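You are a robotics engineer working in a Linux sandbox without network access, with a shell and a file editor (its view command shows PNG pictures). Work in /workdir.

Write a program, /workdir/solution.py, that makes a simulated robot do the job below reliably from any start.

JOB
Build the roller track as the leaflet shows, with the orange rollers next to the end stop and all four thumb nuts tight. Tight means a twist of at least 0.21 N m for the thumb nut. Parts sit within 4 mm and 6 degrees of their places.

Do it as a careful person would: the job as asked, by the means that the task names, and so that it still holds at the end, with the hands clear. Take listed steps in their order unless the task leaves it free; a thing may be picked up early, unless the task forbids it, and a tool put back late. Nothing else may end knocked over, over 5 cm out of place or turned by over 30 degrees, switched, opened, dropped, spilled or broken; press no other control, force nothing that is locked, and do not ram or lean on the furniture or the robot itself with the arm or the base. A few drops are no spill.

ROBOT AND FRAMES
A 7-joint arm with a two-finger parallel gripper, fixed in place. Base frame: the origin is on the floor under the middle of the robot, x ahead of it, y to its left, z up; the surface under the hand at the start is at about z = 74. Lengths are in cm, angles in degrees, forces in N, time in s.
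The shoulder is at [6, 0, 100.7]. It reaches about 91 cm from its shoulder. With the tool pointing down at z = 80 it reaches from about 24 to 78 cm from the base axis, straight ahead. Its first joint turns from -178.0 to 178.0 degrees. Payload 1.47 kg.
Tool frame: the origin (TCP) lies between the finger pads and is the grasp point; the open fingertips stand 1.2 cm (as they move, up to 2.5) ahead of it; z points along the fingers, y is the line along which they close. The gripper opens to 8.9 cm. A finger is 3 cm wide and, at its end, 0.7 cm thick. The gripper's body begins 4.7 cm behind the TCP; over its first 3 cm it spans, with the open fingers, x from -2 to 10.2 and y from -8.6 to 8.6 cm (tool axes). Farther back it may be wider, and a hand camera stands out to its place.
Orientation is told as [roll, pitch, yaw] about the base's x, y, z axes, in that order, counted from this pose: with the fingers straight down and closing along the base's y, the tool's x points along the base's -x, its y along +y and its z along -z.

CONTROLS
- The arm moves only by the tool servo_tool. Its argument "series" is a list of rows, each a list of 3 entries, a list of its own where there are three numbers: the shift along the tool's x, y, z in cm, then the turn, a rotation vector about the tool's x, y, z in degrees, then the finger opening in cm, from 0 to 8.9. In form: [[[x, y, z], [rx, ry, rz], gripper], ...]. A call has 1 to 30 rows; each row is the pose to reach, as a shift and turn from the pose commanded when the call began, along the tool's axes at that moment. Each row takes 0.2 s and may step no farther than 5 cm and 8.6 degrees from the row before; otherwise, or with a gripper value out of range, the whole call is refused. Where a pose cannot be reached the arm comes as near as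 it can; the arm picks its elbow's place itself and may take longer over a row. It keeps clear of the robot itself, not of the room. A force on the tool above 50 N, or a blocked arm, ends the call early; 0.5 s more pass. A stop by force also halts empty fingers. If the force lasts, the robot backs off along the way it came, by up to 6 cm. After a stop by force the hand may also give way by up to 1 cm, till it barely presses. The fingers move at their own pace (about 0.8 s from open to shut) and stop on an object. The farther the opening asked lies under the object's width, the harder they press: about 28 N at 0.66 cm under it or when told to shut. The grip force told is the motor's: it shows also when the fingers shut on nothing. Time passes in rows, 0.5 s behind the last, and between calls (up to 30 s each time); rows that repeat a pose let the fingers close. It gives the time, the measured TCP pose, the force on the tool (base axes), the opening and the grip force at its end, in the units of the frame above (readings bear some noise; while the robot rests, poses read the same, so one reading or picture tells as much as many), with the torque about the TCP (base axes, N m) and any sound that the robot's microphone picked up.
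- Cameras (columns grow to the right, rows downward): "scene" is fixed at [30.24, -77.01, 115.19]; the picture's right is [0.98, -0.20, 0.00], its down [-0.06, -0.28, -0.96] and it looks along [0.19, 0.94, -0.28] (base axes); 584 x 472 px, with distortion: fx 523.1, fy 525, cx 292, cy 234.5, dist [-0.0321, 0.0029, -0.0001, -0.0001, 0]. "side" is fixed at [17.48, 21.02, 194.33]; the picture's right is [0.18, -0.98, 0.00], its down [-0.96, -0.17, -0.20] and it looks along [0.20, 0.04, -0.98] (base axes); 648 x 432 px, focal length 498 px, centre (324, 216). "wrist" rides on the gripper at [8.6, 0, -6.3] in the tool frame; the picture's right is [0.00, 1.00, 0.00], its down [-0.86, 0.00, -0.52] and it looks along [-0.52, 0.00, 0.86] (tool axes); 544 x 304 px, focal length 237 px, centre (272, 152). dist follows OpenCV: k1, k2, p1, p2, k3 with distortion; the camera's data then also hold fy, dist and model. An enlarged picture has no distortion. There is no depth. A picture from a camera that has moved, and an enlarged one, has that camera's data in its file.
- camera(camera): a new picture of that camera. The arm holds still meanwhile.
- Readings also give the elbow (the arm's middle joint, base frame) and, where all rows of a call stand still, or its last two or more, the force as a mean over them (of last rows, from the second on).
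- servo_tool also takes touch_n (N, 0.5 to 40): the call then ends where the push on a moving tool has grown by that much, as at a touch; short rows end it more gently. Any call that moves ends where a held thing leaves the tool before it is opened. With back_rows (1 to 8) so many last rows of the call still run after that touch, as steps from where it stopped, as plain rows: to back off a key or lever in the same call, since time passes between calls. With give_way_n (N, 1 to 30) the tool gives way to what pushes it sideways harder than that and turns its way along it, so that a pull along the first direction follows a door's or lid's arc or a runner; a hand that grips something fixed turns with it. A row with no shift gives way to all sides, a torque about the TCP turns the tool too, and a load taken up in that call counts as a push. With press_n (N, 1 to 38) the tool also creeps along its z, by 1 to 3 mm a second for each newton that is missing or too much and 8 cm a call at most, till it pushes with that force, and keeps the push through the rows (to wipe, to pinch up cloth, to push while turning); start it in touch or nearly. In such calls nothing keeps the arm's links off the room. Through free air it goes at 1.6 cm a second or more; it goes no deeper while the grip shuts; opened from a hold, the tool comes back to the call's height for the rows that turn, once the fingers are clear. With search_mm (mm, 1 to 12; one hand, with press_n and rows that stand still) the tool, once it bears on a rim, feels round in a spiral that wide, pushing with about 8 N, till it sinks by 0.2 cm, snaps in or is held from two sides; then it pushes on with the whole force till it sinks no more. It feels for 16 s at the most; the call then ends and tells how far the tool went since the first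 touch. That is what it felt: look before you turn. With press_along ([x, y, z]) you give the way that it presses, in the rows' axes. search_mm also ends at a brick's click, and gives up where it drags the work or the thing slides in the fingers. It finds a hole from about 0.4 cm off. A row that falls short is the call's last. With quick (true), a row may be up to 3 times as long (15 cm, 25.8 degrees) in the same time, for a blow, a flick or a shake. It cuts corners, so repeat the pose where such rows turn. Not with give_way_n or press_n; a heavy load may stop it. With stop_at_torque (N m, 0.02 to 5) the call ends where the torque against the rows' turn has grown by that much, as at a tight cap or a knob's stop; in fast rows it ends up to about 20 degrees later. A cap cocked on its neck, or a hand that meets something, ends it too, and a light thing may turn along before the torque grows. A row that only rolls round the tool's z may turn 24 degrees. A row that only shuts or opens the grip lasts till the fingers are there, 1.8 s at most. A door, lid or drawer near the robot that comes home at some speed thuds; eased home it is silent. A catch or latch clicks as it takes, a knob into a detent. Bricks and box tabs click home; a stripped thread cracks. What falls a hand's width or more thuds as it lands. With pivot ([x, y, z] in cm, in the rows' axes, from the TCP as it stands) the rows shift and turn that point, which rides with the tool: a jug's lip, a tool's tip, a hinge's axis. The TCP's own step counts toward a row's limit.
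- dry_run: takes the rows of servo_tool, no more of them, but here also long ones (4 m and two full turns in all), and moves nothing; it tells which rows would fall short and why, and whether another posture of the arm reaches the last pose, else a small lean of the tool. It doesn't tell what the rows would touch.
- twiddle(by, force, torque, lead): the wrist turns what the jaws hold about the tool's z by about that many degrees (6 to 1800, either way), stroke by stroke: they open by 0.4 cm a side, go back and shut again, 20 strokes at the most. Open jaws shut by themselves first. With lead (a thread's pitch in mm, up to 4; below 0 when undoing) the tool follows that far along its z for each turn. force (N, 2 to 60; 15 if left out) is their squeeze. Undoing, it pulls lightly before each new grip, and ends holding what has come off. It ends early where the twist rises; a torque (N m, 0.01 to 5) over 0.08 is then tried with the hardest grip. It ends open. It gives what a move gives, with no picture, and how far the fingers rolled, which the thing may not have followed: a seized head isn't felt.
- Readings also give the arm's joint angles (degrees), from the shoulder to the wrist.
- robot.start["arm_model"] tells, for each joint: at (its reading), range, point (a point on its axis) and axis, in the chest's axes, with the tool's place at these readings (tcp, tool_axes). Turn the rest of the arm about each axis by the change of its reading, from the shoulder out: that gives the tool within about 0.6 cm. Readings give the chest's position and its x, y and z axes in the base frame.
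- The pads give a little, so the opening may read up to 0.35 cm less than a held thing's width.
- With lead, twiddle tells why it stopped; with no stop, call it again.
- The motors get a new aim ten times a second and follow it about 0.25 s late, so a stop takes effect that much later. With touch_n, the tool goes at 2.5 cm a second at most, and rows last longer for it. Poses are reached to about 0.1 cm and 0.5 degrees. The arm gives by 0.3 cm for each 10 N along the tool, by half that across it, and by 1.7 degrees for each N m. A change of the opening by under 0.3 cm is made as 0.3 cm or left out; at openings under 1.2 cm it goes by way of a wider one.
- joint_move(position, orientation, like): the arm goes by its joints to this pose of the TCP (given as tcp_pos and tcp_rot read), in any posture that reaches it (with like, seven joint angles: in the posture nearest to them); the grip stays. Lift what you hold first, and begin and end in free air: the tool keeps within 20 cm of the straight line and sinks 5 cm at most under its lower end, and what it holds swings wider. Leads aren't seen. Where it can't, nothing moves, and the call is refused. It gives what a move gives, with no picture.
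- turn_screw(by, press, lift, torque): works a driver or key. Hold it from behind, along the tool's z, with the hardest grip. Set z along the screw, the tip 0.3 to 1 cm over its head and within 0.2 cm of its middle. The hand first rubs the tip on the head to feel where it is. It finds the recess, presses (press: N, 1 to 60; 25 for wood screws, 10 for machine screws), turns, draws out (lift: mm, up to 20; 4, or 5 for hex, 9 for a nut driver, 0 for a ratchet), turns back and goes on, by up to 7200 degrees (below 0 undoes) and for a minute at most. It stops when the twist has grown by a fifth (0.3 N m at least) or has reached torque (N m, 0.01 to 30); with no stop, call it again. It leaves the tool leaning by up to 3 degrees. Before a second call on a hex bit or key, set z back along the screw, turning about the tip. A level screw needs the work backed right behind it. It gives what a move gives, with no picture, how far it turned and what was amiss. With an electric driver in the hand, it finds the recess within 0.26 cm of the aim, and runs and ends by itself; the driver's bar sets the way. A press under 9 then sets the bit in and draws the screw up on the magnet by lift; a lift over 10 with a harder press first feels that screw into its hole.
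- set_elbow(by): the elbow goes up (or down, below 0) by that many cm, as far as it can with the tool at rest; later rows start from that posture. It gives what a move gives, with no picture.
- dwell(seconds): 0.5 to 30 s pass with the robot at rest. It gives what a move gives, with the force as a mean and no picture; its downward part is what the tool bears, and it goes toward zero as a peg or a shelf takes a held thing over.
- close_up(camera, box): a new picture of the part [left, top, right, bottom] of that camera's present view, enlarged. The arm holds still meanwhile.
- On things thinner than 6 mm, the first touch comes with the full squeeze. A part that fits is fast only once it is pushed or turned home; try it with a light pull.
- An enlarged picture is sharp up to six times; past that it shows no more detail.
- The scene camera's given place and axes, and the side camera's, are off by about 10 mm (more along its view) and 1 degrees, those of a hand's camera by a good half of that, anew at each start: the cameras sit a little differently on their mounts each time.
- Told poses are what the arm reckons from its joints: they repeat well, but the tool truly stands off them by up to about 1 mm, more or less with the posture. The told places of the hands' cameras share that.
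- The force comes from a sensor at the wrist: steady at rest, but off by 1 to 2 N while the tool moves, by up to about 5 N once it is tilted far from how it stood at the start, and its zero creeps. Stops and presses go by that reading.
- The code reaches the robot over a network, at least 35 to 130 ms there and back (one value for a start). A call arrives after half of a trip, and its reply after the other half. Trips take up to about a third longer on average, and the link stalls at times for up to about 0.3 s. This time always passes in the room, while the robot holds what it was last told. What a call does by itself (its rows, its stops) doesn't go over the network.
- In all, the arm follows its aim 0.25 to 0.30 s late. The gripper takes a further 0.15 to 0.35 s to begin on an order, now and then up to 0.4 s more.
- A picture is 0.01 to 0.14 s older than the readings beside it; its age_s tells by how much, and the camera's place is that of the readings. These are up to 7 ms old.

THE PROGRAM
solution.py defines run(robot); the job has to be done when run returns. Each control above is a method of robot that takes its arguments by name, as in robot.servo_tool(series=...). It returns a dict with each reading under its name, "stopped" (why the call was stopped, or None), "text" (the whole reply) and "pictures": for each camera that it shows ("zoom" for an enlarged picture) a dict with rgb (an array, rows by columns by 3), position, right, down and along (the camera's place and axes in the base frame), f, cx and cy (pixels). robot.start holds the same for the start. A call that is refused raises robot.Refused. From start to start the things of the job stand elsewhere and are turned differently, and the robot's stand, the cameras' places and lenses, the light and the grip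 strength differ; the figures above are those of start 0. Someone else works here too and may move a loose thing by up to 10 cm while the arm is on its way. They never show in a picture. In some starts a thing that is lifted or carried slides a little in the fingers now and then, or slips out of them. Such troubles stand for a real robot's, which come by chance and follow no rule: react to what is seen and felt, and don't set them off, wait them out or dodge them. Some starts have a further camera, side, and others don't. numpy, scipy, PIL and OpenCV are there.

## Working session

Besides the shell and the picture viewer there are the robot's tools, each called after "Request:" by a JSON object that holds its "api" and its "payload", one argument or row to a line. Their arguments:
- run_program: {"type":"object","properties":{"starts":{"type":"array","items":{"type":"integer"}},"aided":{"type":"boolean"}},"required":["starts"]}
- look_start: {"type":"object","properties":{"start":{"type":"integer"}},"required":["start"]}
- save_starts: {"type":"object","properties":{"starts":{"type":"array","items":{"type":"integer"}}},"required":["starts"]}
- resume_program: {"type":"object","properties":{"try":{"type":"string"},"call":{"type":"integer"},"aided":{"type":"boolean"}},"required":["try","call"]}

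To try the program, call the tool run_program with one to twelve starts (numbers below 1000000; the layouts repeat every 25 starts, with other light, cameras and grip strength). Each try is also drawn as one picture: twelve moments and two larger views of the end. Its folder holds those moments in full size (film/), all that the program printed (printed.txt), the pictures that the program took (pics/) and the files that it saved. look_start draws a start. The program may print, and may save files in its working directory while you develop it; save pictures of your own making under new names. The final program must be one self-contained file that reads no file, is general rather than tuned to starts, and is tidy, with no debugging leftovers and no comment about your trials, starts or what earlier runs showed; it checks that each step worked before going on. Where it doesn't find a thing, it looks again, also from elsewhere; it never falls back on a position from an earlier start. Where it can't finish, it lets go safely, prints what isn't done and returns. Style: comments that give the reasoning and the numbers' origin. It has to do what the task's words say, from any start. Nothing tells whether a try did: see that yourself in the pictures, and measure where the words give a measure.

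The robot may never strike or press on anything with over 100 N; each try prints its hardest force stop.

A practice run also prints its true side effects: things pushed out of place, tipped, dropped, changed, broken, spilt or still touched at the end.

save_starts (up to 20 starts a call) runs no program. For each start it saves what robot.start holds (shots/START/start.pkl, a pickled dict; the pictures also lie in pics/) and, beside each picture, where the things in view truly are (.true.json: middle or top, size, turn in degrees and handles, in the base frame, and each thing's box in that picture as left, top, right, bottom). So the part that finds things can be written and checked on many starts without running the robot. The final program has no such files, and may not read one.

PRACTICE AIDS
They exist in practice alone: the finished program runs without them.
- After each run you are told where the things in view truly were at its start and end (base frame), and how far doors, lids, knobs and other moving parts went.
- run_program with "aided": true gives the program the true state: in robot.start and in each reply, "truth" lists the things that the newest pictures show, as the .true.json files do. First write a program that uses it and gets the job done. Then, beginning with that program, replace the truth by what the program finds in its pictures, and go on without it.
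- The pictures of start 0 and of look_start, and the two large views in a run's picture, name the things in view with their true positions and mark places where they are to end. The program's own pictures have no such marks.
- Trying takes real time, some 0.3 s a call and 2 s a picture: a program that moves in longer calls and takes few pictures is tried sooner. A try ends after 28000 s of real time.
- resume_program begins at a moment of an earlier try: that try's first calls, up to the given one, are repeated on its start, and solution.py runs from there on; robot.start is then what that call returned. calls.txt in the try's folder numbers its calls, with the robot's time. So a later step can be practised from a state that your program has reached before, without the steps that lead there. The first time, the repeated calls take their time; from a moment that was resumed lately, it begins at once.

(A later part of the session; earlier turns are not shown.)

```bash
cd /workdir; ls; wc -l src/*.py tmp/*.py; cat mk.sh; cat src/a_geom.py src/b_parts.py
```

```text
mk.sh
pics
runs
shots
solution.py
src
start0
tmp
   126 src/a_geom.py
   168 src/b_parts.py
   288 src/c_vision.py
   181 src/d_arm.py
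   132 src/e_bench.py
   167 src/f_plan.py
   364 src/g_job.py
    35 tmp/ba.py
    58 tmp/ba2.py
    35 tmp/ba_lin.py
    21 tmp/col.py
   101 tmp/dev.py
    24 tmp/e1.py
    34 tmp/e2.py
    58 tmp/e_job0.py
     9 tmp/ed.py
    11 tmp/grid.py
    12 tmp/lib.py
    14 tmp/mont.py
    23 tmp/rect.py
    14 tmp/rect2.py
    41 tmp/rep.py
    13 tmp/show.py
    15 tmp/t1.py
     8 tmp/t10.py
    20 tmp/t11.py
    25 tmp/t12.py
    14 tmp/t13.py
    23 tmp/t14.py
    16 tmp/t2.py
    14 tmp/t20.py
    24 tmp/t21.py
    21 tmp/t22.py
    20 tmp/t23.py
    24 tmp/t24.py
     9 tmp/t3.py
    15 tmp/t4.py
     6 tmp/t5.py
    16 tmp/t6.py
    25 tmp/t7.py
     9 tmp/t8.py
     6 tmp/t9.py
    12 tmp/tr.py
    10 tmp/v0.py
    33 tmp/vis0.py
     2 tmp/x0.py
     4 tmp/x1.py
    16 tmp/x2.py
    15 tmp/x3.py
    61 tmp/x4.py
     8 tmp/x5.py
    25 tmp/x6.py
     6 tmp/x7.py
     3 tmp/x8.py
     3 tmp/x9.py
    49 tmp/xlib.py
  2486 total
#!/bin/bash
# usage: mk.sh [experiment]  - builds solution.py, with the harness if an experiment is named
cd /workdir
if [ -n "$1" ]; then cat src/[a-y]_*.py tmp/dev.py tmp/$1.py > solution.py; else cat src/[a-z]_*.py > solution.py; fi
python3 -m py_compile solution.py && rm -rf __pycache__
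"""Builds the roller track in the leaflet's order: rails, steel rollers, orange rollers,
end stop, sleeves, guide bars, thumb nuts.

Everything is measured with the wrist camera.  Its mount is first calibrated on the base
plate; then each part is found by colour, located by fitting its edges, measured again in
the fingers just before it goes in, and checked by touch and by sight once it is in.
Lengths are in cm, angles in degrees, forces in N, torques in N m.
"""
import itertools

import cv2
import numpy as np
from scipy.ndimage import gaussian_filter1d
from scipy.optimize import least_squares
from scipy.spatial.transform import Rotation

X, Y, Z = np.eye(3)
inv = np.linalg.inv
norm = np.linalg.norm


class Trouble(Exception):
    """A step went wrong in a way that a fresh look and another go may mend."""


# ---------------------------------------------------------------- poses (4 x 4 matrices)

def rot(vector):
    return Rotation.from_rotvec(np.array(vector, float), degrees=True).as_matrix()


def rotvec(matrix):
    return Rotation.from_matrix(matrix).as_rotvec(degrees=True)


def frame(place=(0, 0, 0), axes=np.eye(3)):
    pose = np.eye(4)
    pose[:3, :3], pose[:3, 3] = axes, place
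    return pose


def shifted(pose, by):
    return frame(pose[:3, 3] + by, pose[:3, :3])


def turned(pose, vector, pivot):
    turn = rot(vector)
    return frame(pivot - turn @ pivot, turn) @ pose


def apply(pose, points):
    return np.asarray(points, float) @ pose[:3, :3].T + pose[:3, 3]


def unit(vectors):
    return vectors / np.maximum(norm(vectors, axis=-1, keepdims=True), 1e-9)


def wrap(angle):
    return (angle + 180) % 360 - 180


def bearing(vector):
    return np.degrees(np.arctan2(vector[1], vector[0]))


def angle_between(a, b):
    return np.degrees(np.arccos(np.clip(unit(a) @ unit(b), -1, 1)))


def gap(a, b):
    """Distance and angle between two poses."""
    return norm(a[:3, 3] - b[:3, 3]), norm(rotvec(a[:3, :3].T @ b[:3, :3]))


def tool_axes(heading, pitch=0.0, roll=0.0):
    """Fingers down and the camera's side towards `heading`; pitch swings the fingers
    towards that side, roll swings them to its left."""
    return rot(Z * heading) @ rot(X * roll) @ rot(-Y * pitch) @ np.diag([1.0, -1, -1])


# ---------------------------------------------------------------- boxes: (pose, half sizes)

def box(x0, x1, y0, y1, z0, z1):
    low, high = np.array([x0, y0, z0], float), np.array([x1, y1, z1], float)
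    return frame((low + high) / 2), abs(high - low) / 2


def placed(pose, boxes):
    return [(pose @ own, half) for own, half in boxes]


def skin(boxes, step=0.7):
    """Points all over the faces of the boxes."""
    points = []
    for pose, half in boxes:
        grid = np.meshgrid(*[np.linspace(-h, h, int(np.ceil(2 * h / step)) + 1) for h in half])
        grid = np.stack(grid, -1).reshape(-1, 3)
        points.append(apply(pose, grid[(abs(grid) > half - 1e-6).any(1)]))
    return np.vstack(points)


def clearances(points, boxes, enough=1.0):
    """The least distance from the points to each box (below 0 inside), up to `enough`."""
    result = np.full(len(boxes), enough)
    low, high = points.min(0) - enough, points.max(0) + enough
    for k, (pose, half) in enumerate(boxes):
        extent = abs(pose[:3, :3]) @ half
        if (pose[:3, 3] + extent > low).all() and (pose[:3, 3] - extent < high).all():
            near = points[points[:, 2] < pose[2, 3] + extent[2] + enough]
            out = abs((near - pose[:3, 3]) @ pose[:3, :3]) - half
            result[k] = (norm(np.maximum(out, 0), axis=1) + np.minimum(out.max(1), 0)).min(initial=enough)
    return result


def hidden(points, eye, boxes):
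    """Which of the points have one of the boxes between them and the eye."""
    result = np.zeros(len(points), bool)
    for pose, half in boxes:
        start = (eye - pose[:3, 3]) @ pose[:3, :3]
        way = (points - eye) @ pose[:3, :3] + 1e-12
        a, b = (-half - start) / way, (half - start) / way
        enter, leave = np.minimum(a, b).max(1), np.maximum(a, b).min(1)
        result |= (enter < leave) & (enter < 0.995) & (leave > 0)
    return result


# ---------------------------------------------------------------- the kit and the hand
# All sizes are the kit's own, measured in enlarged pictures.  A part's frame has its origin
# in the part's middle, x along a long part and z up.  The plate's frame lies in the middle
# of its top face, with x along the arrow.

PLATE_THICKNESS = 0.8
STUD_X, STUD_Y, STUD_HEIGHT = 15.0, 8.5, 9.9
STUDS = [(x, y) for y in (STUD_Y, -STUD_Y) for x in (-STUD_X, STUD_X)]
SLOTS = 4.6 * (np.arange(6) - 2.5)
RAIL_HEIGHT, SLEEVE_HEIGHT, BAR_HEIGHT, NUT_HEIGHT, STOP_HEIGHT = 3.6, 3.0, 1.6, 1.6, 6.2
ROLLER_RADIUS, ROLLER_AXIS_HEIGHT = 1.35, 2.7
TRAY_THICKNESS = 0.8
ARROW = [(-12, -0.9), (2, -0.9), (2, -2.7), (8, 0), (2, 2.7), (2, 0.9), (-12, 0.9)]


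class Shape:
    """The edges by which a thing is located, as sample points with their tangents and the
    normals of the two faces that meet there."""

    def __init__(self, half, core, shiny=False):
        self.half, self.shiny = np.array(half, float), shiny
        self.core = [(frame(), np.array(core, float))]  # solid: it hides the edges behind it
        self.samples = np.zeros((0, 4, 3))
        self.cylinders = []

    def add(self, *columns):
        self.samples = np.concatenate([self.samples, np.stack(np.broadcast_arrays(*columns), 1)])

    def line(self, a, b, face, other, count=None):
        a, b = np.array(a, float), np.array(b, float)
        share = np.linspace(0.15, 0.85, count or int(np.clip(norm(b - a), 6, 24)))
        self.add(a + share[:, None] * (b - a), unit(b - a), face, other)

    def circle(self, middle, face, radius, rim=False, count=24):
        """A circle on a face: a hole's mouth, or with `rim` the end of a cylinder."""
        angle = np.linspace(0, 2 * np.pi, count, endpoint=False)[:, None]
        out = np.cos(angle) * Y + np.sin(angle) * np.cross(face, Y)
        self.add(middle + radius * out, np.cross(face, out), face, out if rim else face)

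    def block(self, middle=(0, 0, 0), top=True):
        for along in range(3):
            for i, j in itertools.product((-1, 1), repeat=2):
                face, other = i * np.eye(3)[along - 1], j * np.eye(3)[along - 2]
                if top or max(face[2], other[2]) < 1:
                    centre, way = middle + (face + other) * self.half, np.eye(3)[along] * self.half
                    self.line(centre - way, centre + way, face, other)

    def cylinder(self, a, b, radius, count):
        self.cylinders.append((np.array(a, float), np.array(b, float), radius, count))

    def edges(self, pose, eye, screens):
        """Points and tangents of the edges that the eye sees, in the thing's own frame."""
        own_eye = apply(inv(pose), eye)
        point, tangent, face, other = self.samples.transpose(1, 0, 2)
        sight = unit(own_eye - point)
        facing = np.maximum((face * sight).sum(1), (other * sight).sum(1)) > 0.03
        points, tangents = [point[facing]], [tangent[facing]]
        for a, b, radius, count in self.cylinders:  # a cylinder's outline depends on the eye
            axis = unit(b - a)
            across = own_eye - a - (own_eye - a) @ axis * axis
            if norm(across) > 1.5 * radius:
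                sine = radius / norm(across)
                for side in (-1, 1):
                    out = sine * unit(across) + side * np.sqrt(1 - sine ** 2) * np.cross(axis, unit(across))
                    points.append(a + np.linspace(0.1, 0.9, count)[:, None] * (b - a) + radius * out)
                    tangents.append(np.tile(axis, (count, 1)))
        points, tangents = np.vstack(points), np.vstack(tangents)
        seen = ~hidden(apply(pose, points), eye, list(screens) + placed(pose, self.core))
        return points[seen], tangents[seen]


def plate_shape():
    shape = Shape((17, 10, PLATE_THICKNESS / 2), (0, 0, 0))
    shape.block(middle=-Z * PLATE_THICKNESS / 2)
    for a, b in zip(ARROW, ARROW[1:] + ARROW[:1]):
        shape.line((*a, 0.02), (*b, 0.02), Z, Z, count=20)
    for x, y in STUDS:
        shape.cylinder((x, y, 0), (x, y, STUD_HEIGHT), 0.4, 12)
    return shape


def rail_shape():
    top = RAIL_HEIGHT / 2
    shape = Shape((16.5, 1.0, top), (16.4, 0.9, 0.6))
    shape.block(top=False)
    # The top is a row of teeth; with its chamfers a slot is 1.4 wide.
    for a, b in zip([-16.5, *(SLOTS + 0.7)], [*(SLOTS - 0.7), 16.5]):
        for side in (-1, 1):
            shape.line((a, side, top), (b, side, top), Z, side * Y)
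        for x in (a, b):
            shape.line((x, -1, top), (x, 1, top), Z, Z)
    for x, face in itertools.product((-STUD_X, STUD_X), (Z, -Z)):
        shape.circle(x * X + top * face, face, 0.46)
    return shape


def bar_shape():
    shape = Shape((16.5, 1.1, BAR_HEIGHT / 2), (16.4, 1.0, 0.7))
    shape.block()
    for x, face in itertools.product((-STUD_X, STUD_X), (Z, -Z)):
        shape.circle(x * X + BAR_HEIGHT / 2 * face, face, 0.46)
    return shape


def stop_shape():
    shape = Shape((6.0, 0.8, STOP_HEIGHT / 2), (5.9, 0.7, 3.0))
    shape.block()
    return shape


def roller_shape(shiny):
    shape = Shape((9.3, ROLLER_RADIUS, ROLLER_RADIUS), (7.2, 0.9, 0.9), shiny)
    # An orange skin shows a little over the size that is felt; steel mirrors the bench at its outline.
    shape.cylinder(-7.1 * X, 7.1 * X, 1.28 if shiny else 1.4, 16)
    for end in (X, -X):
        shape.circle(7.1 * end, end, 1.4, rim=True)
        shape.circle(7.3 * end, end, 1.1)  # the black bearing
        shape.cylinder(7.5 * end, 9.2 * end, 0.3, 8)  # the axle
        shape.circle(9.3 * end, end, 0.3, rim=True, count=12)
    return shape


def ring_shape(radius, height, bore, collar=0.0):
    """A sleeve, or a nut's head, which stands on a narrow collar."""
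    shape = Shape((radius, radius, height / 2), (0.65 * radius, 0.65 * radius, height / 2 - collar - 0.1))
    top, bottom = Z * height / 2, Z * (collar - height / 2)
    shape.cylinder(bottom, top, radius, 8)
    for middle, face in ((top, Z), (bottom, -Z)):
        shape.circle(middle, face, radius, rim=True, count=36)
        shape.circle(middle, face, bore)
    return shape


PLATE = plate_shape()
SHAPES = {'rail': rail_shape(), 'steel roller': roller_shape(True), 'orange roller': roller_shape(False),
          'end stop': stop_shape(), 'sleeve': ring_shape(1.0, SLEEVE_HEIGHT, 0.44),
          'bar': bar_shape(), 'nut': ring_shape(1.48, NUT_HEIGHT, 0.42, 0.5)}
COUNTS = {'rail': 2, 'steel roller': 4, 'orange roller': 2, 'end stop': 1, 'sleeve': 4,
          'bar': 2, 'nut': 4}
RINGS = ('sleeve', 'nut')
ROLLERS = ('steel roller', 'orange roller')


def fingertip(opening):
    """How far the tips stand ahead of the TCP: the fingers swing on links 5.5 long."""
    return np.sqrt(5.5 ** 2 - (opening / 2 - 0.9) ** 2) - 3.0


def finger_boxes(opening):
    tip, boxes = fingertip(opening), []
    for side in (-1, 1):
        pad = side * opening / 2
        boxes += [box(-1.6, 1.6, pad, pad + side * 0.7, tip - 0.9, tip),
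                  box(-1.6, 1.6, pad, pad + side * 1.35, tip - 4.0, tip - 0.9),
                  box(-1.6, 1.6, pad, pad + side * 2.3, tip - 5.0, tip - 4.0),
                  box(-1.2, 1.2, pad, pad + side * 3.6, tip - 6.0, tip - 5.0),
                  box(-1.0, 1.0, pad, pad + side * 5.1, tip - 9.0, tip - 6.0)]
    return boxes


HAND = [box(-2.7, 2.7, -5.2, 5.2, -8.0, -4.7), box(-3.8, 3.8, -5.2, 5.2, -15.0, -8.0),
        box(7.5, 11.8, -1.5, 1.5, -10.8, -5.8),  # the camera
        box(3.0, 8.6, -0.7, 0.7, -13.0, -8.5),  # its stalk
        box(-6.0, -3.0, -2.5, 2.5, -12.5, -8.2),  # the box on the other side
        box(-5.0, 5.0, -5.0, 5.0, -28.0, -15.0)]  # the wrist

HAND_SKIN = skin(HAND, 1.2)
```

```bash
cd /workdir; cat src/c_vision.py src/d_arm.py
```

```text
# ---------------------------------------------------------------- seeing

class View:
    """An enlarged wrist picture (these have no distortion) and where it was taken."""

    def __init__(self, picture, mount, tool_to_camera, opening):
        self.rgb = picture['rgb'].astype(np.float32)
        self.size = np.array(self.rgb.shape[1::-1])
        self.focal = picture['f']
        self.centre = np.array([picture['cx'], picture['cy']]) - 0.5  # told from the pixel's corner
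        self.told = camera_pose(picture)
        self.tool = self.told @ inv(tool_to_camera)
        self.fingers = placed(self.tool, finger_boxes(opening))
        self.correct(mount)

    def correct(self, mount):
        self.pose = self.told @ mount
        self.eye = self.pose[:3, 3]

    def project(self, points):
        local = (points - self.eye) @ self.pose[:3, :3]
        return self.centre + self.focal * local[..., :2] / np.maximum(local[..., 2:], 0.1)

    def inside(self, pixels, margin=0):
        return ((pixels > margin) & (pixels < self.size - 1 - margin)).all(-1)

    def shows(self, points, screens=()):
        return self.inside(self.project(points), 8) & ~hidden(points, self.eye, self.fingers + list(screens))

    def edges(self, shape, pose, screens):
        """The shape's edge points in this picture: in its own frame, in pixels, the
        normals in the picture and the pixels per cm there."""
        own, tangents = shape.edges(pose, self.eye, self.fingers + list(screens))
        points = apply(pose, own)
        pixels = self.project(points)
        way = unit(self.project(apply(pose, own + 0.01 * tangents)) - pixels)
        scale = self.focal / np.maximum((points - self.eye) @ self.pose[:3, 2], 0.1)
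        keep = self.inside(pixels, 4)
        return own[keep], pixels[keep], way[keep, ::-1] * [1, -1], scale[keep]

    def layers(self, shape):
        """The picture in which a shape's edges are sought.  Bright steel has strong highlights
        and a faint outline, but it stands out from the wood by having no tint."""
        if not shape.shiny:
            return self.rgb
        tint = (self.rgb[..., 0] - self.rgb[..., 2]) / (self.rgb.max(2) + 20)
        return np.dstack([0.5 * self.rgb, 300 * tint]).astype(np.float32)

    def nearest_edges(self, layers, pixels, normals, span):
        """The sharpest change of colour along each normal, nearer ones preferred, and
        whether it stands out from the grain (about 1 level a pixel)."""
        steps = np.arange(-span - 2, span + 2.1, 0.5)
        at = (pixels[:, None] + steps[:, None] * normals[:, None]).astype(np.float32)
        along = (normals[:, None, ::-1] * [1, -1]).astype(np.float32)
        profile = sum(cv2.remap(layers, at + k * along, None, cv2.INTER_LINEAR,
                                borderMode=cv2.BORDER_REPLICATE) for k in (-1.5, 0, 1.5)) / 3
        slope = 2 * norm(gaussian_filter1d(profile, 2, axis=1, order=1, mode='nearest'), axis=2)
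        peak = (slope >= np.roll(slope, 1, 1)) & (slope > np.roll(slope, -1, 1)) & (abs(steps) <= span)
        merit = peak * np.sqrt(slope) * np.exp(-(steps / span) ** 2)
        best, row = np.clip(merit.argmax(1), 1, len(steps) - 2), np.arange(len(pixels))
        a, b, c = slope[row, best - 1], slope[row, best], slope[row, best + 1]
        offset = steps[best] + 0.25 * np.clip((a - c) / np.minimum(a - 2 * b + c, -1e-6), -1, 1)
        return pixels + offset[:, None] * normals, peak[row, best] & (b > 2.5)


def camera_pose(picture):
    axes = np.array([picture['right'], picture['down'], picture['along']], float).T
    return frame(picture['position'], Rotation.from_matrix(axes).as_matrix())


class Matches:
    """Edge points of a shape paired with the edges found near them in one view."""

    def __init__(self, view, shape, pose, span, screens=()):
        own, pixels, normals, scale = view.edges(shape, pose, screens)
        self.view, self.expected, found = view, len(own), np.zeros(len(own), bool)
        if len(own):
            pixels, found = view.nearest_edges(view.layers(shape), pixels, normals, max(2.5, span * np.median(scale)))
        self.own, self.pixels, self.normals, self.scale = own[found], pixels[found], normals[found], scale[found]

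    def misses(self, pose):
        """How far, in cm, the model's edges lie from those found."""
        return ((self.view.project(apply(pose, self.own)) - self.pixels) * self.normals).sum(1) / self.scale


def varied(pose, axes, change):
    """The pose after a shift along and a turn about the given axes (six numbers)."""
    return frame(pose[:3, 3] + axes @ change[:3], rot(axes @ change[3:]) @ pose[:3, :3])


def search(shape, pose, views, spans, axes=np.eye(3), screens=(), step=0.12):
    """The pose on a grid (within +-spans) whose edges lie best on the pictures' edges."""
    lever = np.radians(max(shape.half.max() * 0.7, 2.0))
    counts = np.ceil(np.array(spans) * np.repeat([1, lever], 3) / step).astype(int)
    ranges = [np.linspace(-s, s, 2 * n + 1) for s, n in zip(spans, counts)]
    shifts, turns = (np.array(list(itertools.product(*r))) for r in (ranges[:3], ranges[3:]))
    score = np.zeros((len(turns), len(shifts)))
    for view in views:
        own, _, normals, scale = view.edges(shape, pose, screens)
        if len(own) < 5:
            continue
        shrink = min(1.0, 1.5 / (step * np.median(scale)))  # a grid step becomes 1.5 pixels
        small = cv2.resize(view.layers(shape), None, fx=shrink, fy=shrink, interpolation=cv2.INTER_AREA)
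        small = cv2.GaussianBlur(small, (0, 0), 0.7)
        dx, dy = (cv2.Sobel(small, -1, *order) / 8 for order in ((1, 0), (0, 1)))
        # Edge strength across 12 directions, levelled so that a faint edge counts too.
        strength = np.stack([norm(dx * np.cos(a) + dy * np.sin(a), axis=2) for a in np.arange(12) * np.pi / 12])
        strength = np.pad(strength / (strength + 8), ((0, 0), (1, 1), (1, 1)), constant_values=0.2)
        direction = np.round(np.arctan2(normals[:, 1], normals[:, 0]) * 12 / np.pi).astype(int) % 12
        for k, turn in enumerate(turns):
            points = apply(varied(pose, axes, np.r_[0, 0, 0, turn]), own) + (shifts @ axes.T)[:, None]
            at = np.clip((view.project(points) + 0.5) * shrink + 1, 0, np.array(strength.shape[:0:-1]) - 1).astype(int)
            score[k] += strength[direction, at[..., 1], at[..., 0]].sum(1)
    # Where the pictures cannot tell, the pose stays as it was.
    score *= 1 - 0.01 * norm(shifts, axis=1) - 0.01 * lever * norm(turns, axis=1)[:, None]
    if not score.any():
        return pose
    k, j = np.unravel_index(score.argmax(), score.shape)
    return varied(pose, axes, np.r_[shifts[j], turns[k]])


def refine(shape, pose, views, leeway, axes=np.eye(3), screens=()):
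    """Fits the edges to a fraction of a pixel.  `leeway` tells how far each of the six
    freedoms may plausibly be off (0: not at all).  Gives the pose and the share of its
    edge points that were found where it puts them."""
    leeway, first = np.array(leeway, float), pose
    free = np.eye(6)[leeway > 0] * leeway
    change, blur = np.zeros(len(free)), 0.09 if shape.shiny else 0.04
    for span in np.array([0.16, 0.08, 0.03]) + blur:
        matches = [Matches(view, shape, pose, span, screens) for view in views]

        def misses(values):
            trial = varied(first, axes, values @ free)
            return np.concatenate([m.misses(trial) for m in matches] + [0.03 * values])

        change = least_squares(misses, change, loss='cauchy', f_scale=span / 3, max_nfev=15).x
        pose = varied(first, axes, change @ free)
    good = sum((abs(m.misses(pose)) < np.maximum(blur, 0.9 / m.scale)).sum() for m in matches)
    return pose, good / max(sum(m.expected for m in matches), 25)


def reconcile(sightings, plate):
    """A first guess at the plate and the mount, from where each view saw the plate."""
    marks = skin([box(-15, 15, -8, 8, 0, 1)], 15)

    def unpack(values):
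        return varied(plate, np.eye(3), np.r_[values[6:9], 0, 0, values[9]]), frame(values[:3], rot(values[3:6]))

    def misses(values):
        trial, mount = unpack(values)
        return np.concatenate([apply(told @ mount @ seen - trial, marks).ravel() for told, seen in sightings]
                              + [0.03 * values[:6]])

    return unpack(least_squares(misses, np.zeros(10), loss='soft_l1', f_scale=0.05).x)


def calibrate(views, plate, mount):
    """Solves for the camera's true mount and the level plate's pose together."""
    def unpack(values):
        new_mount = mount @ frame(values[:3], rot(values[3:6]))
        for view in views:
            view.correct(new_mount)
        return varied(plate, np.eye(3), np.r_[values[6:9], 0, 0, values[9]]), new_mount

    def misses(values):
        trial = unpack(values)[0]
        return np.concatenate([m.misses(trial) for m in matches] + [0.03 * values[:6]])

    unpack(np.zeros(10))
    for span in (0.3, 0.15, 0.08):
        matches = [Matches(view, PLATE, plate, span) for view in views]
        solution = least_squares(misses, np.zeros(10), loss='cauchy', f_scale=span / 3, max_nfev=20)
        plate, mount = unpack(solution.x)
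    return plate, mount, np.median(abs(solution.fun))


def colour_mask(view, name):
    """Where the picture has a part's colour.  Hue and saturation hold in light and shade;
    the wood lies at hue 25 to 30 with a saturation of 0.4 to 0.5."""
    hue, saturation, value = cv2.split(cv2.cvtColor(cv2.GaussianBlur(view.rgb, (0, 0), 0.8) / 255, cv2.COLOR_RGB2HSV))
    wood = (abs(hue - 28) < 10) & (abs(saturation - 0.46) < 0.15)
    bright = value / (np.median(value[wood]) if wood.mean() > 0.03 else 0.5)
    masks = {'rail': (abs(hue - 220) < 20) & (saturation > 0.3),
             'bar': (abs(hue - 46) < 10) & (saturation > 0.55),
             'orange roller': (abs(hue - 15.5) < 5.5) & (saturation > 0.63),
             'end stop': (abs(wrap(hue + 1)) < 10) & (saturation > 0.45),
             'steel roller': (saturation < 0.27) & (bright > 0.4),
             'sleeve': (saturation < 0.22) & (bright > 1.15),
             'nut': (saturation < 0.27) & (bright < 0.72)}
    return masks[name].astype(np.float32)


CELL = 0.2  # of the maps seen from above


class Map:
    """The views' colour masks laid onto a level plane, as if seen from straight above."""

    def __init__(self, views, low, high):
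        self.views, self.low = views, np.array(low[:2], float)
        self.grid = np.stack(np.meshgrid(*[np.arange(a, b, CELL) for a, b in zip(low[:2], high[:2])]), -1)

    def of(self, name, height):
        points = np.dstack([self.grid, np.full(self.grid.shape[:2], height)])
        total, weights = np.zeros((2, *self.grid.shape[:2]), np.float32)
        for view in self.views:
            pixels = view.project(points)
            weight = view.inside(pixels) * (unit(view.eye - points)[..., 2] ** 6)  # steep views count most
            free = np.ones(view.rgb.shape[:2], np.float32)
            for finger in view.fingers:
                cv2.fillConvexPoly(free, cv2.convexHull(view.project(skin([finger], 9)).astype(np.int32)), 0)
            pixels = pixels.astype(np.float32)
            weight *= cv2.remap(free, pixels, None, cv2.INTER_NEAREST)
            total += weight * cv2.remap(colour_mask(view, name), pixels, None, cv2.INTER_LINEAR)
            weights += weight
        return total / np.maximum(weights, 1e-6)

    def peaks(self, image, length, width, bore, count):
        """Places and headings at which a patch of this size (a ring, given a bore) is
        filled and its surroundings are not."""
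        reach = int(np.hypot(length, width) / 2 / CELL) + 6
        u, v = np.meshgrid(*[np.arange(-reach, reach + 1) * CELL] * 2)
        best, heading = np.full(image.shape, -1.0), np.zeros(image.shape)
        for angle in [0] if bore else np.arange(0, 180, max(2.5, 60 / length)):
            c, s = np.cos(np.radians(angle)), np.sin(np.radians(angle))
            if bore:
                out = np.maximum(np.hypot(u, v) - width / 2, bore - np.hypot(u, v))
            else:
                out = np.maximum(abs(c * u + s * v) - length / 2, abs(c * v - s * u) - width / 2)
            inner, outer = out < -0.1, (out > 0.2) & (out < 0.9)
            score = cv2.filter2D(image, -1, (inner / inner.sum() - outer / outer.sum()).astype(np.float32),
                                 borderType=cv2.BORDER_REPLICATE)
            heading[score > best] = angle
            best = np.maximum(best, score)
        found = []
        while len(found) < count and best.max() > 0.4:
            at = np.unravel_index(best.argmax(), best.shape)
            found.append((self.grid[at], heading[at], best[at]))
            local = (self.grid - self.grid[at]) @ rot(Z * heading[at])[:2, :2]
            best[(abs(local) < [0.9 * length, 0.9 * width]).all(-1)] = -1
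        return found


def find_plate(views, bench):
    """The plate's pose by its white arrow, or None."""
    for view in views:
        plan = Map([view], view.eye - 70, view.eye + 70)
        count, labels = cv2.connectedComponents((plan.of('sleeve', bench + PLATE_THICKNESS) > 0.5).astype(np.uint8))
        for label in np.flatnonzero(abs(np.bincount(labels.ravel()) * CELL ** 2 - 42) < 16):  # the arrow's area
            points = plan.grid[labels == label]
            middle = points.mean(0)
            way = np.linalg.svd(points - middle, full_matrices=False)[2][0]
            along, across = (points - middle) @ way, (points - middle) @ [-way[1], way[0]]
            if abs(np.ptp(along) - 19.5) > 3 or abs(np.ptp(across) - 5.2) > 1.5:
                continue
            way *= np.sign(along[abs(across) > 1.5].mean())  # the barbs lie towards the head
            # The arrow's centre of area lies 1.5 behind the plate's middle.
            pose = frame([*(middle + 1.5 * way), bench + PLATE_THICKNESS], rot(Z * bearing(way)))
            pose, quality = match_plate([view], pose)
            if quality > 0.45:
                return pose
    return None


def match_plate(views, pose):
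    """The plate as these views alone show it, whatever the mount's error."""
    pose = search(PLATE, pose, views, (2.1, 2.1, 1.5, 0, 0, 2), step=0.3)
    pose = search(PLATE, pose, views, (0.3, 0.3, 0.45, 0, 0, 0.6), step=0.15)
    return refine(PLATE, pose, views, (1, 1, 1, 1, 1, 1))


class Part:
    def __init__(self, name, pose):
        self.name, self.pose, self.shape = name, pose, SHAPES[name]
        self.fitted = False  # whether it is in its place on the track

    @property
    def place(self):
        return self.pose[:3, 3]

    def boxes(self, pose=None):
        if self.name in ROLLERS:  # four slats make an octagon
            own = [(frame(axes=rot(X * 45 * k)), np.array([7.35, 1.3, 0.5])) for k in range(4)]
            own.append(box(-9.3, 9.3, -0.25, 0.25, -0.25, 0.25))
        else:
            own = [(frame(), self.shape.half)]
        return placed(self.pose if pose is None else pose, own)

# ---------------------------------------------------------------- moving

class Arm:
    """The arm in base-frame poses.  Rows count from the commanded pose, so that is kept."""

    def __init__(self, robot):
        self.robot, self.reading = robot, robot.start
        self.model = {key: np.array(value) for key, value in robot.start['arm_model'].items()}
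        self.chest = frame(robot.start['chest position'], np.array(robot.start['chest axes']).T)
        self.rest = frame(self.model['tcp'], Rotation.from_matrix(self.model['tool_axes'].T).as_matrix())
        self.shoulder = apply(self.chest, self.model['point'][1])
        self.aim = self.chest @ self.rest
        self.opening = min(8.9, self.width)
        self.tool_to_camera = inv(self.aim) @ camera_pose(robot.start['pictures']['wrist'])
        self.mount = np.eye(4)  # from the camera's told pose to its true one

    @property
    def pose(self):
        turn = Rotation.from_euler('xyz', self.reading['tcp_rot'], degrees=True).as_matrix()
        return frame(self.reading['tcp_pos'], turn @ np.diag([-1.0, 1, -1]))

    @property
    def width(self):
        return self.reading['gripper_width']

    @property
    def force(self):
        return np.array(self.reading['force'])

    @property
    def moment(self):
        return np.array(self.reading['moment'])

    def outward(self, place):
        return bearing(place - self.shoulder)

    def swing(self, pose):
        """The camera's heading, counted from straight away from the robot.  The last joint
        ends 175 degrees either way from there."""
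        return wrap(bearing(pose[:3, 0]) - self.outward(pose[:3, 3]))

    def joints_for(self, pose):
        """Joint angles with the elbow up and over the line to the hand, or None."""
        goal = inv(self.chest) @ pose
        joints = np.array([self.outward(pose[:3, 3]), 20, 0, 90, 0, 65, -self.swing(pose)])
        for _ in range(40):
            chain, axes, pivots = np.eye(4), [], []
            turns = Rotation.from_rotvec(self.model['axis'] * (joints - self.model['at'])[:, None], degrees=True)
            for axis, pivot, turn in zip(self.model['axis'], self.model['point'], turns.as_matrix()):
                axes.append(chain[:3, :3] @ axis)
                pivots.append(apply(chain, pivot))
                chain = chain @ frame(pivot - turn @ pivot, turn)
            tool = chain @ self.rest
            error = np.r_[(goal - tool)[:3, 3] / 30, np.radians(rotvec(goal[:3, :3] @ tool[:3, :3].T))]
            if norm(error) < 1e-3:
                low, high = self.model['range'].T
                return joints if ((joints > low + 5) & (joints < high - 5)).all() else None
            jacobian = np.c_[np.cross(axes, tool[:3, 3] - pivots) / 30, axes].T
            step = jacobian.T @ np.linalg.solve(jacobian @ jacobian.T + 0.002 * np.eye(6), error)
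            joints = joints + np.degrees(step) * min(1, 0.4 / norm(step))
        return None

    def spare(self, pose):
        """How much farther the arm could stretch.  By the arm's model, upper arm and forearm
        make 64.88, and the wrist lies 24.68 up the tool's axis and 7.6 beside it."""
        way = pose[:3, 3] - 24.68 * pose[:3, 2] - self.shoulder
        along = way @ pose[:3, 2]
        return 64.88 - np.hypot(along, np.sqrt(way @ way - along ** 2) - 7.6)

    def reaches(self, pose, spare=1.0):
        """Whether the pose has reach to spare and keeps the wrist bent (straight, it is singular)."""
        if self.spare(pose) < spare or abs(self.swing(pose)) > 140:
            return False
        joints = self.joints_for(pose)
        return joints is not None and joints[5] > 22

    def between(self, start, end, step):
        """Poses along a straight line; the hand turns the way that its last joint allows."""
        turn = wrap(self.outward(end[:3, 3]) - self.outward(start[:3, 3])) + self.swing(end) - self.swing(start)
        lean = rotvec(start[:3, :3].T @ rot(-Z * turn) @ end[:3, :3])
        way = end[:3, 3] - start[:3, 3]
        count = int(np.ceil(max(norm(way) / step, (abs(turn) + norm(lean)) / min(8.0, 2.5 * step), 1e-6)))
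        return [frame(start[:3, 3] + way * k, rot(Z * turn * k) @ start[:3, :3] @ rot(lean * k))
                for k in np.arange(1, count + 1) / count]

    def path(self, goals, step):
        return [pose for a, b in zip([self.aim, *goals], goals) for pose in self.between(a, b, step)]

    def follow(self, poses, **options):
        """Runs through the poses, one a row.  Tells why it stopped early, if it did."""
        while poses:
            rows = []
            for pose in poses[:30]:
                change = inv(self.aim) @ pose
                rows.append([change[:3, 3].tolist(), rotvec(change[:3, :3]).tolist(), float(self.opening)])
                if norm(rows[-1][1]) > 160:
                    break
            self.reading = self.robot.servo_tool(series=rows, **options)
            if self.reading['stopped']:
                self.aim = self.pose
                return self.reading['stopped']
            self.aim, poses = poses[len(rows) - 1], poses[len(rows):]
        return None

    def move(self, *goals, step=3.5, **options):
        """Through free air and to rest: the last pose is held while the arm catches up."""
        for _ in range(2):
            stopped = self.follow(self.path(goals, step) + [goals[-1]] * 3, **options)
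            if stopped:
                raise Trouble(stopped)
            # Stops and presses shift the commanded pose; at rest the readings show where it is.
            distance, angle = gap(self.pose, goals[-1])
            if distance < 0.25 and angle < 1.5:
                error = inv(self.aim) @ self.pose
                self.aim = self.aim @ frame(0.6 * error[:3, 3], rot(0.6 * rotvec(error[:3, :3])))
                return
            self.aim, goals = self.pose, goals[-1:]
        if distance > 0.6 or angle > 3:
            raise Trouble('the arm fell short')

    def feel(self, force, **options):
        """Presses straight down with this force."""
        down = (-Z @ self.aim[:3, :3]).tolist()
        stopped = self.follow([self.aim] * 5, press_n=force, press_along=down, **options)
        self.aim = self.pose
        return stopped

    def grip(self, opening):
        self.opening = opening
        self.follow([self.aim] * 4)

    @property
    def twist(self):
        """How far the upper arm is turned from its plain posture.  Rows let this creep, until
        the arm would meet the body or a joint its end."""
        return abs(self.reading['joint angles'][2])

    def raise_elbow(self):
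        if self.twist > 25:
            self.reading = self.robot.set_elbow(by=30)

    def unwind(self, pose):
        """To a pose high in free air, with the joints in their plain posture."""
        turn = Rotation.from_matrix(pose[:3, :3] @ np.diag([-1.0, 1, -1])).as_euler('xyz', degrees=True)
        self.reading = self.robot.joint_move(position=pose[:3, 3].tolist(), orientation=turn.tolist(),
                                             like=self.joints_for(pose).tolist())
        self.aim = pose
        self.move(pose)

    def facing(self, target, distance, swing=0, pitch=31):
        """A tool pose from which the camera looks at the target (at pitch 31, straight down).
        Where that is out of reach, the hand leans outwards or inwards as far as it has to."""
        away = self.outward(target)
        for lean in sorted(range(-60, 61, 4), key=abs):
            axes = rot(-lean * rot(Z * away)[:, 1]) @ tool_axes(away + swing, pitch)
            pose = frame(target - axes @ (self.tool_to_camera[:3, 3] + distance * self.tool_to_camera[:3, 2]), axes)
            if self.reaches(pose):
                return pose
        raise Trouble('no viewpoint within reach')

    def picture(self, left, top, right, bottom):
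        reply = self.robot.close_up(camera='wrist', box=[float(v) for v in (left, top, right, bottom)])
        return View(reply['pictures']['zoom'], self.mount, self.tool_to_camera, self.width)

    def overview(self, tiles=1):
        """All that the camera sees; in more tiles it shows more detail."""
        size = np.array(self.robot.start['pictures']['wrist']['rgb'].shape[1::-1])
        tile = size * min(1, 1.04 / tiles)  # tiles overlap a little
        corners = itertools.product(*np.linspace((0, 0), size - tile, tiles).T)
        return [self.picture(*corner, *(corner + tile)) for corner in corners]

    def close_up(self, boxes):
        """A picture just large enough for as much of the boxes as is in sight."""
        whole = View(self.robot.start['pictures']['wrist'], self.mount, self.tool_to_camera, self.width)
        whole.told = self.pose @ self.tool_to_camera
        whole.correct(self.mount)
        pixels = np.clip(whole.project(skin(boxes, 3)), 0, whole.size)
        half = whole.size * np.clip((np.ptp(pixels, axis=0) / whole.size).max() + 0.03, 1 / 5, 1) / 2
        middle = np.clip((pixels.min(0) + pixels.max(0)) / 2, half, whole.size - half)
        return self.picture(*(middle - half), *(middle + half))
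```

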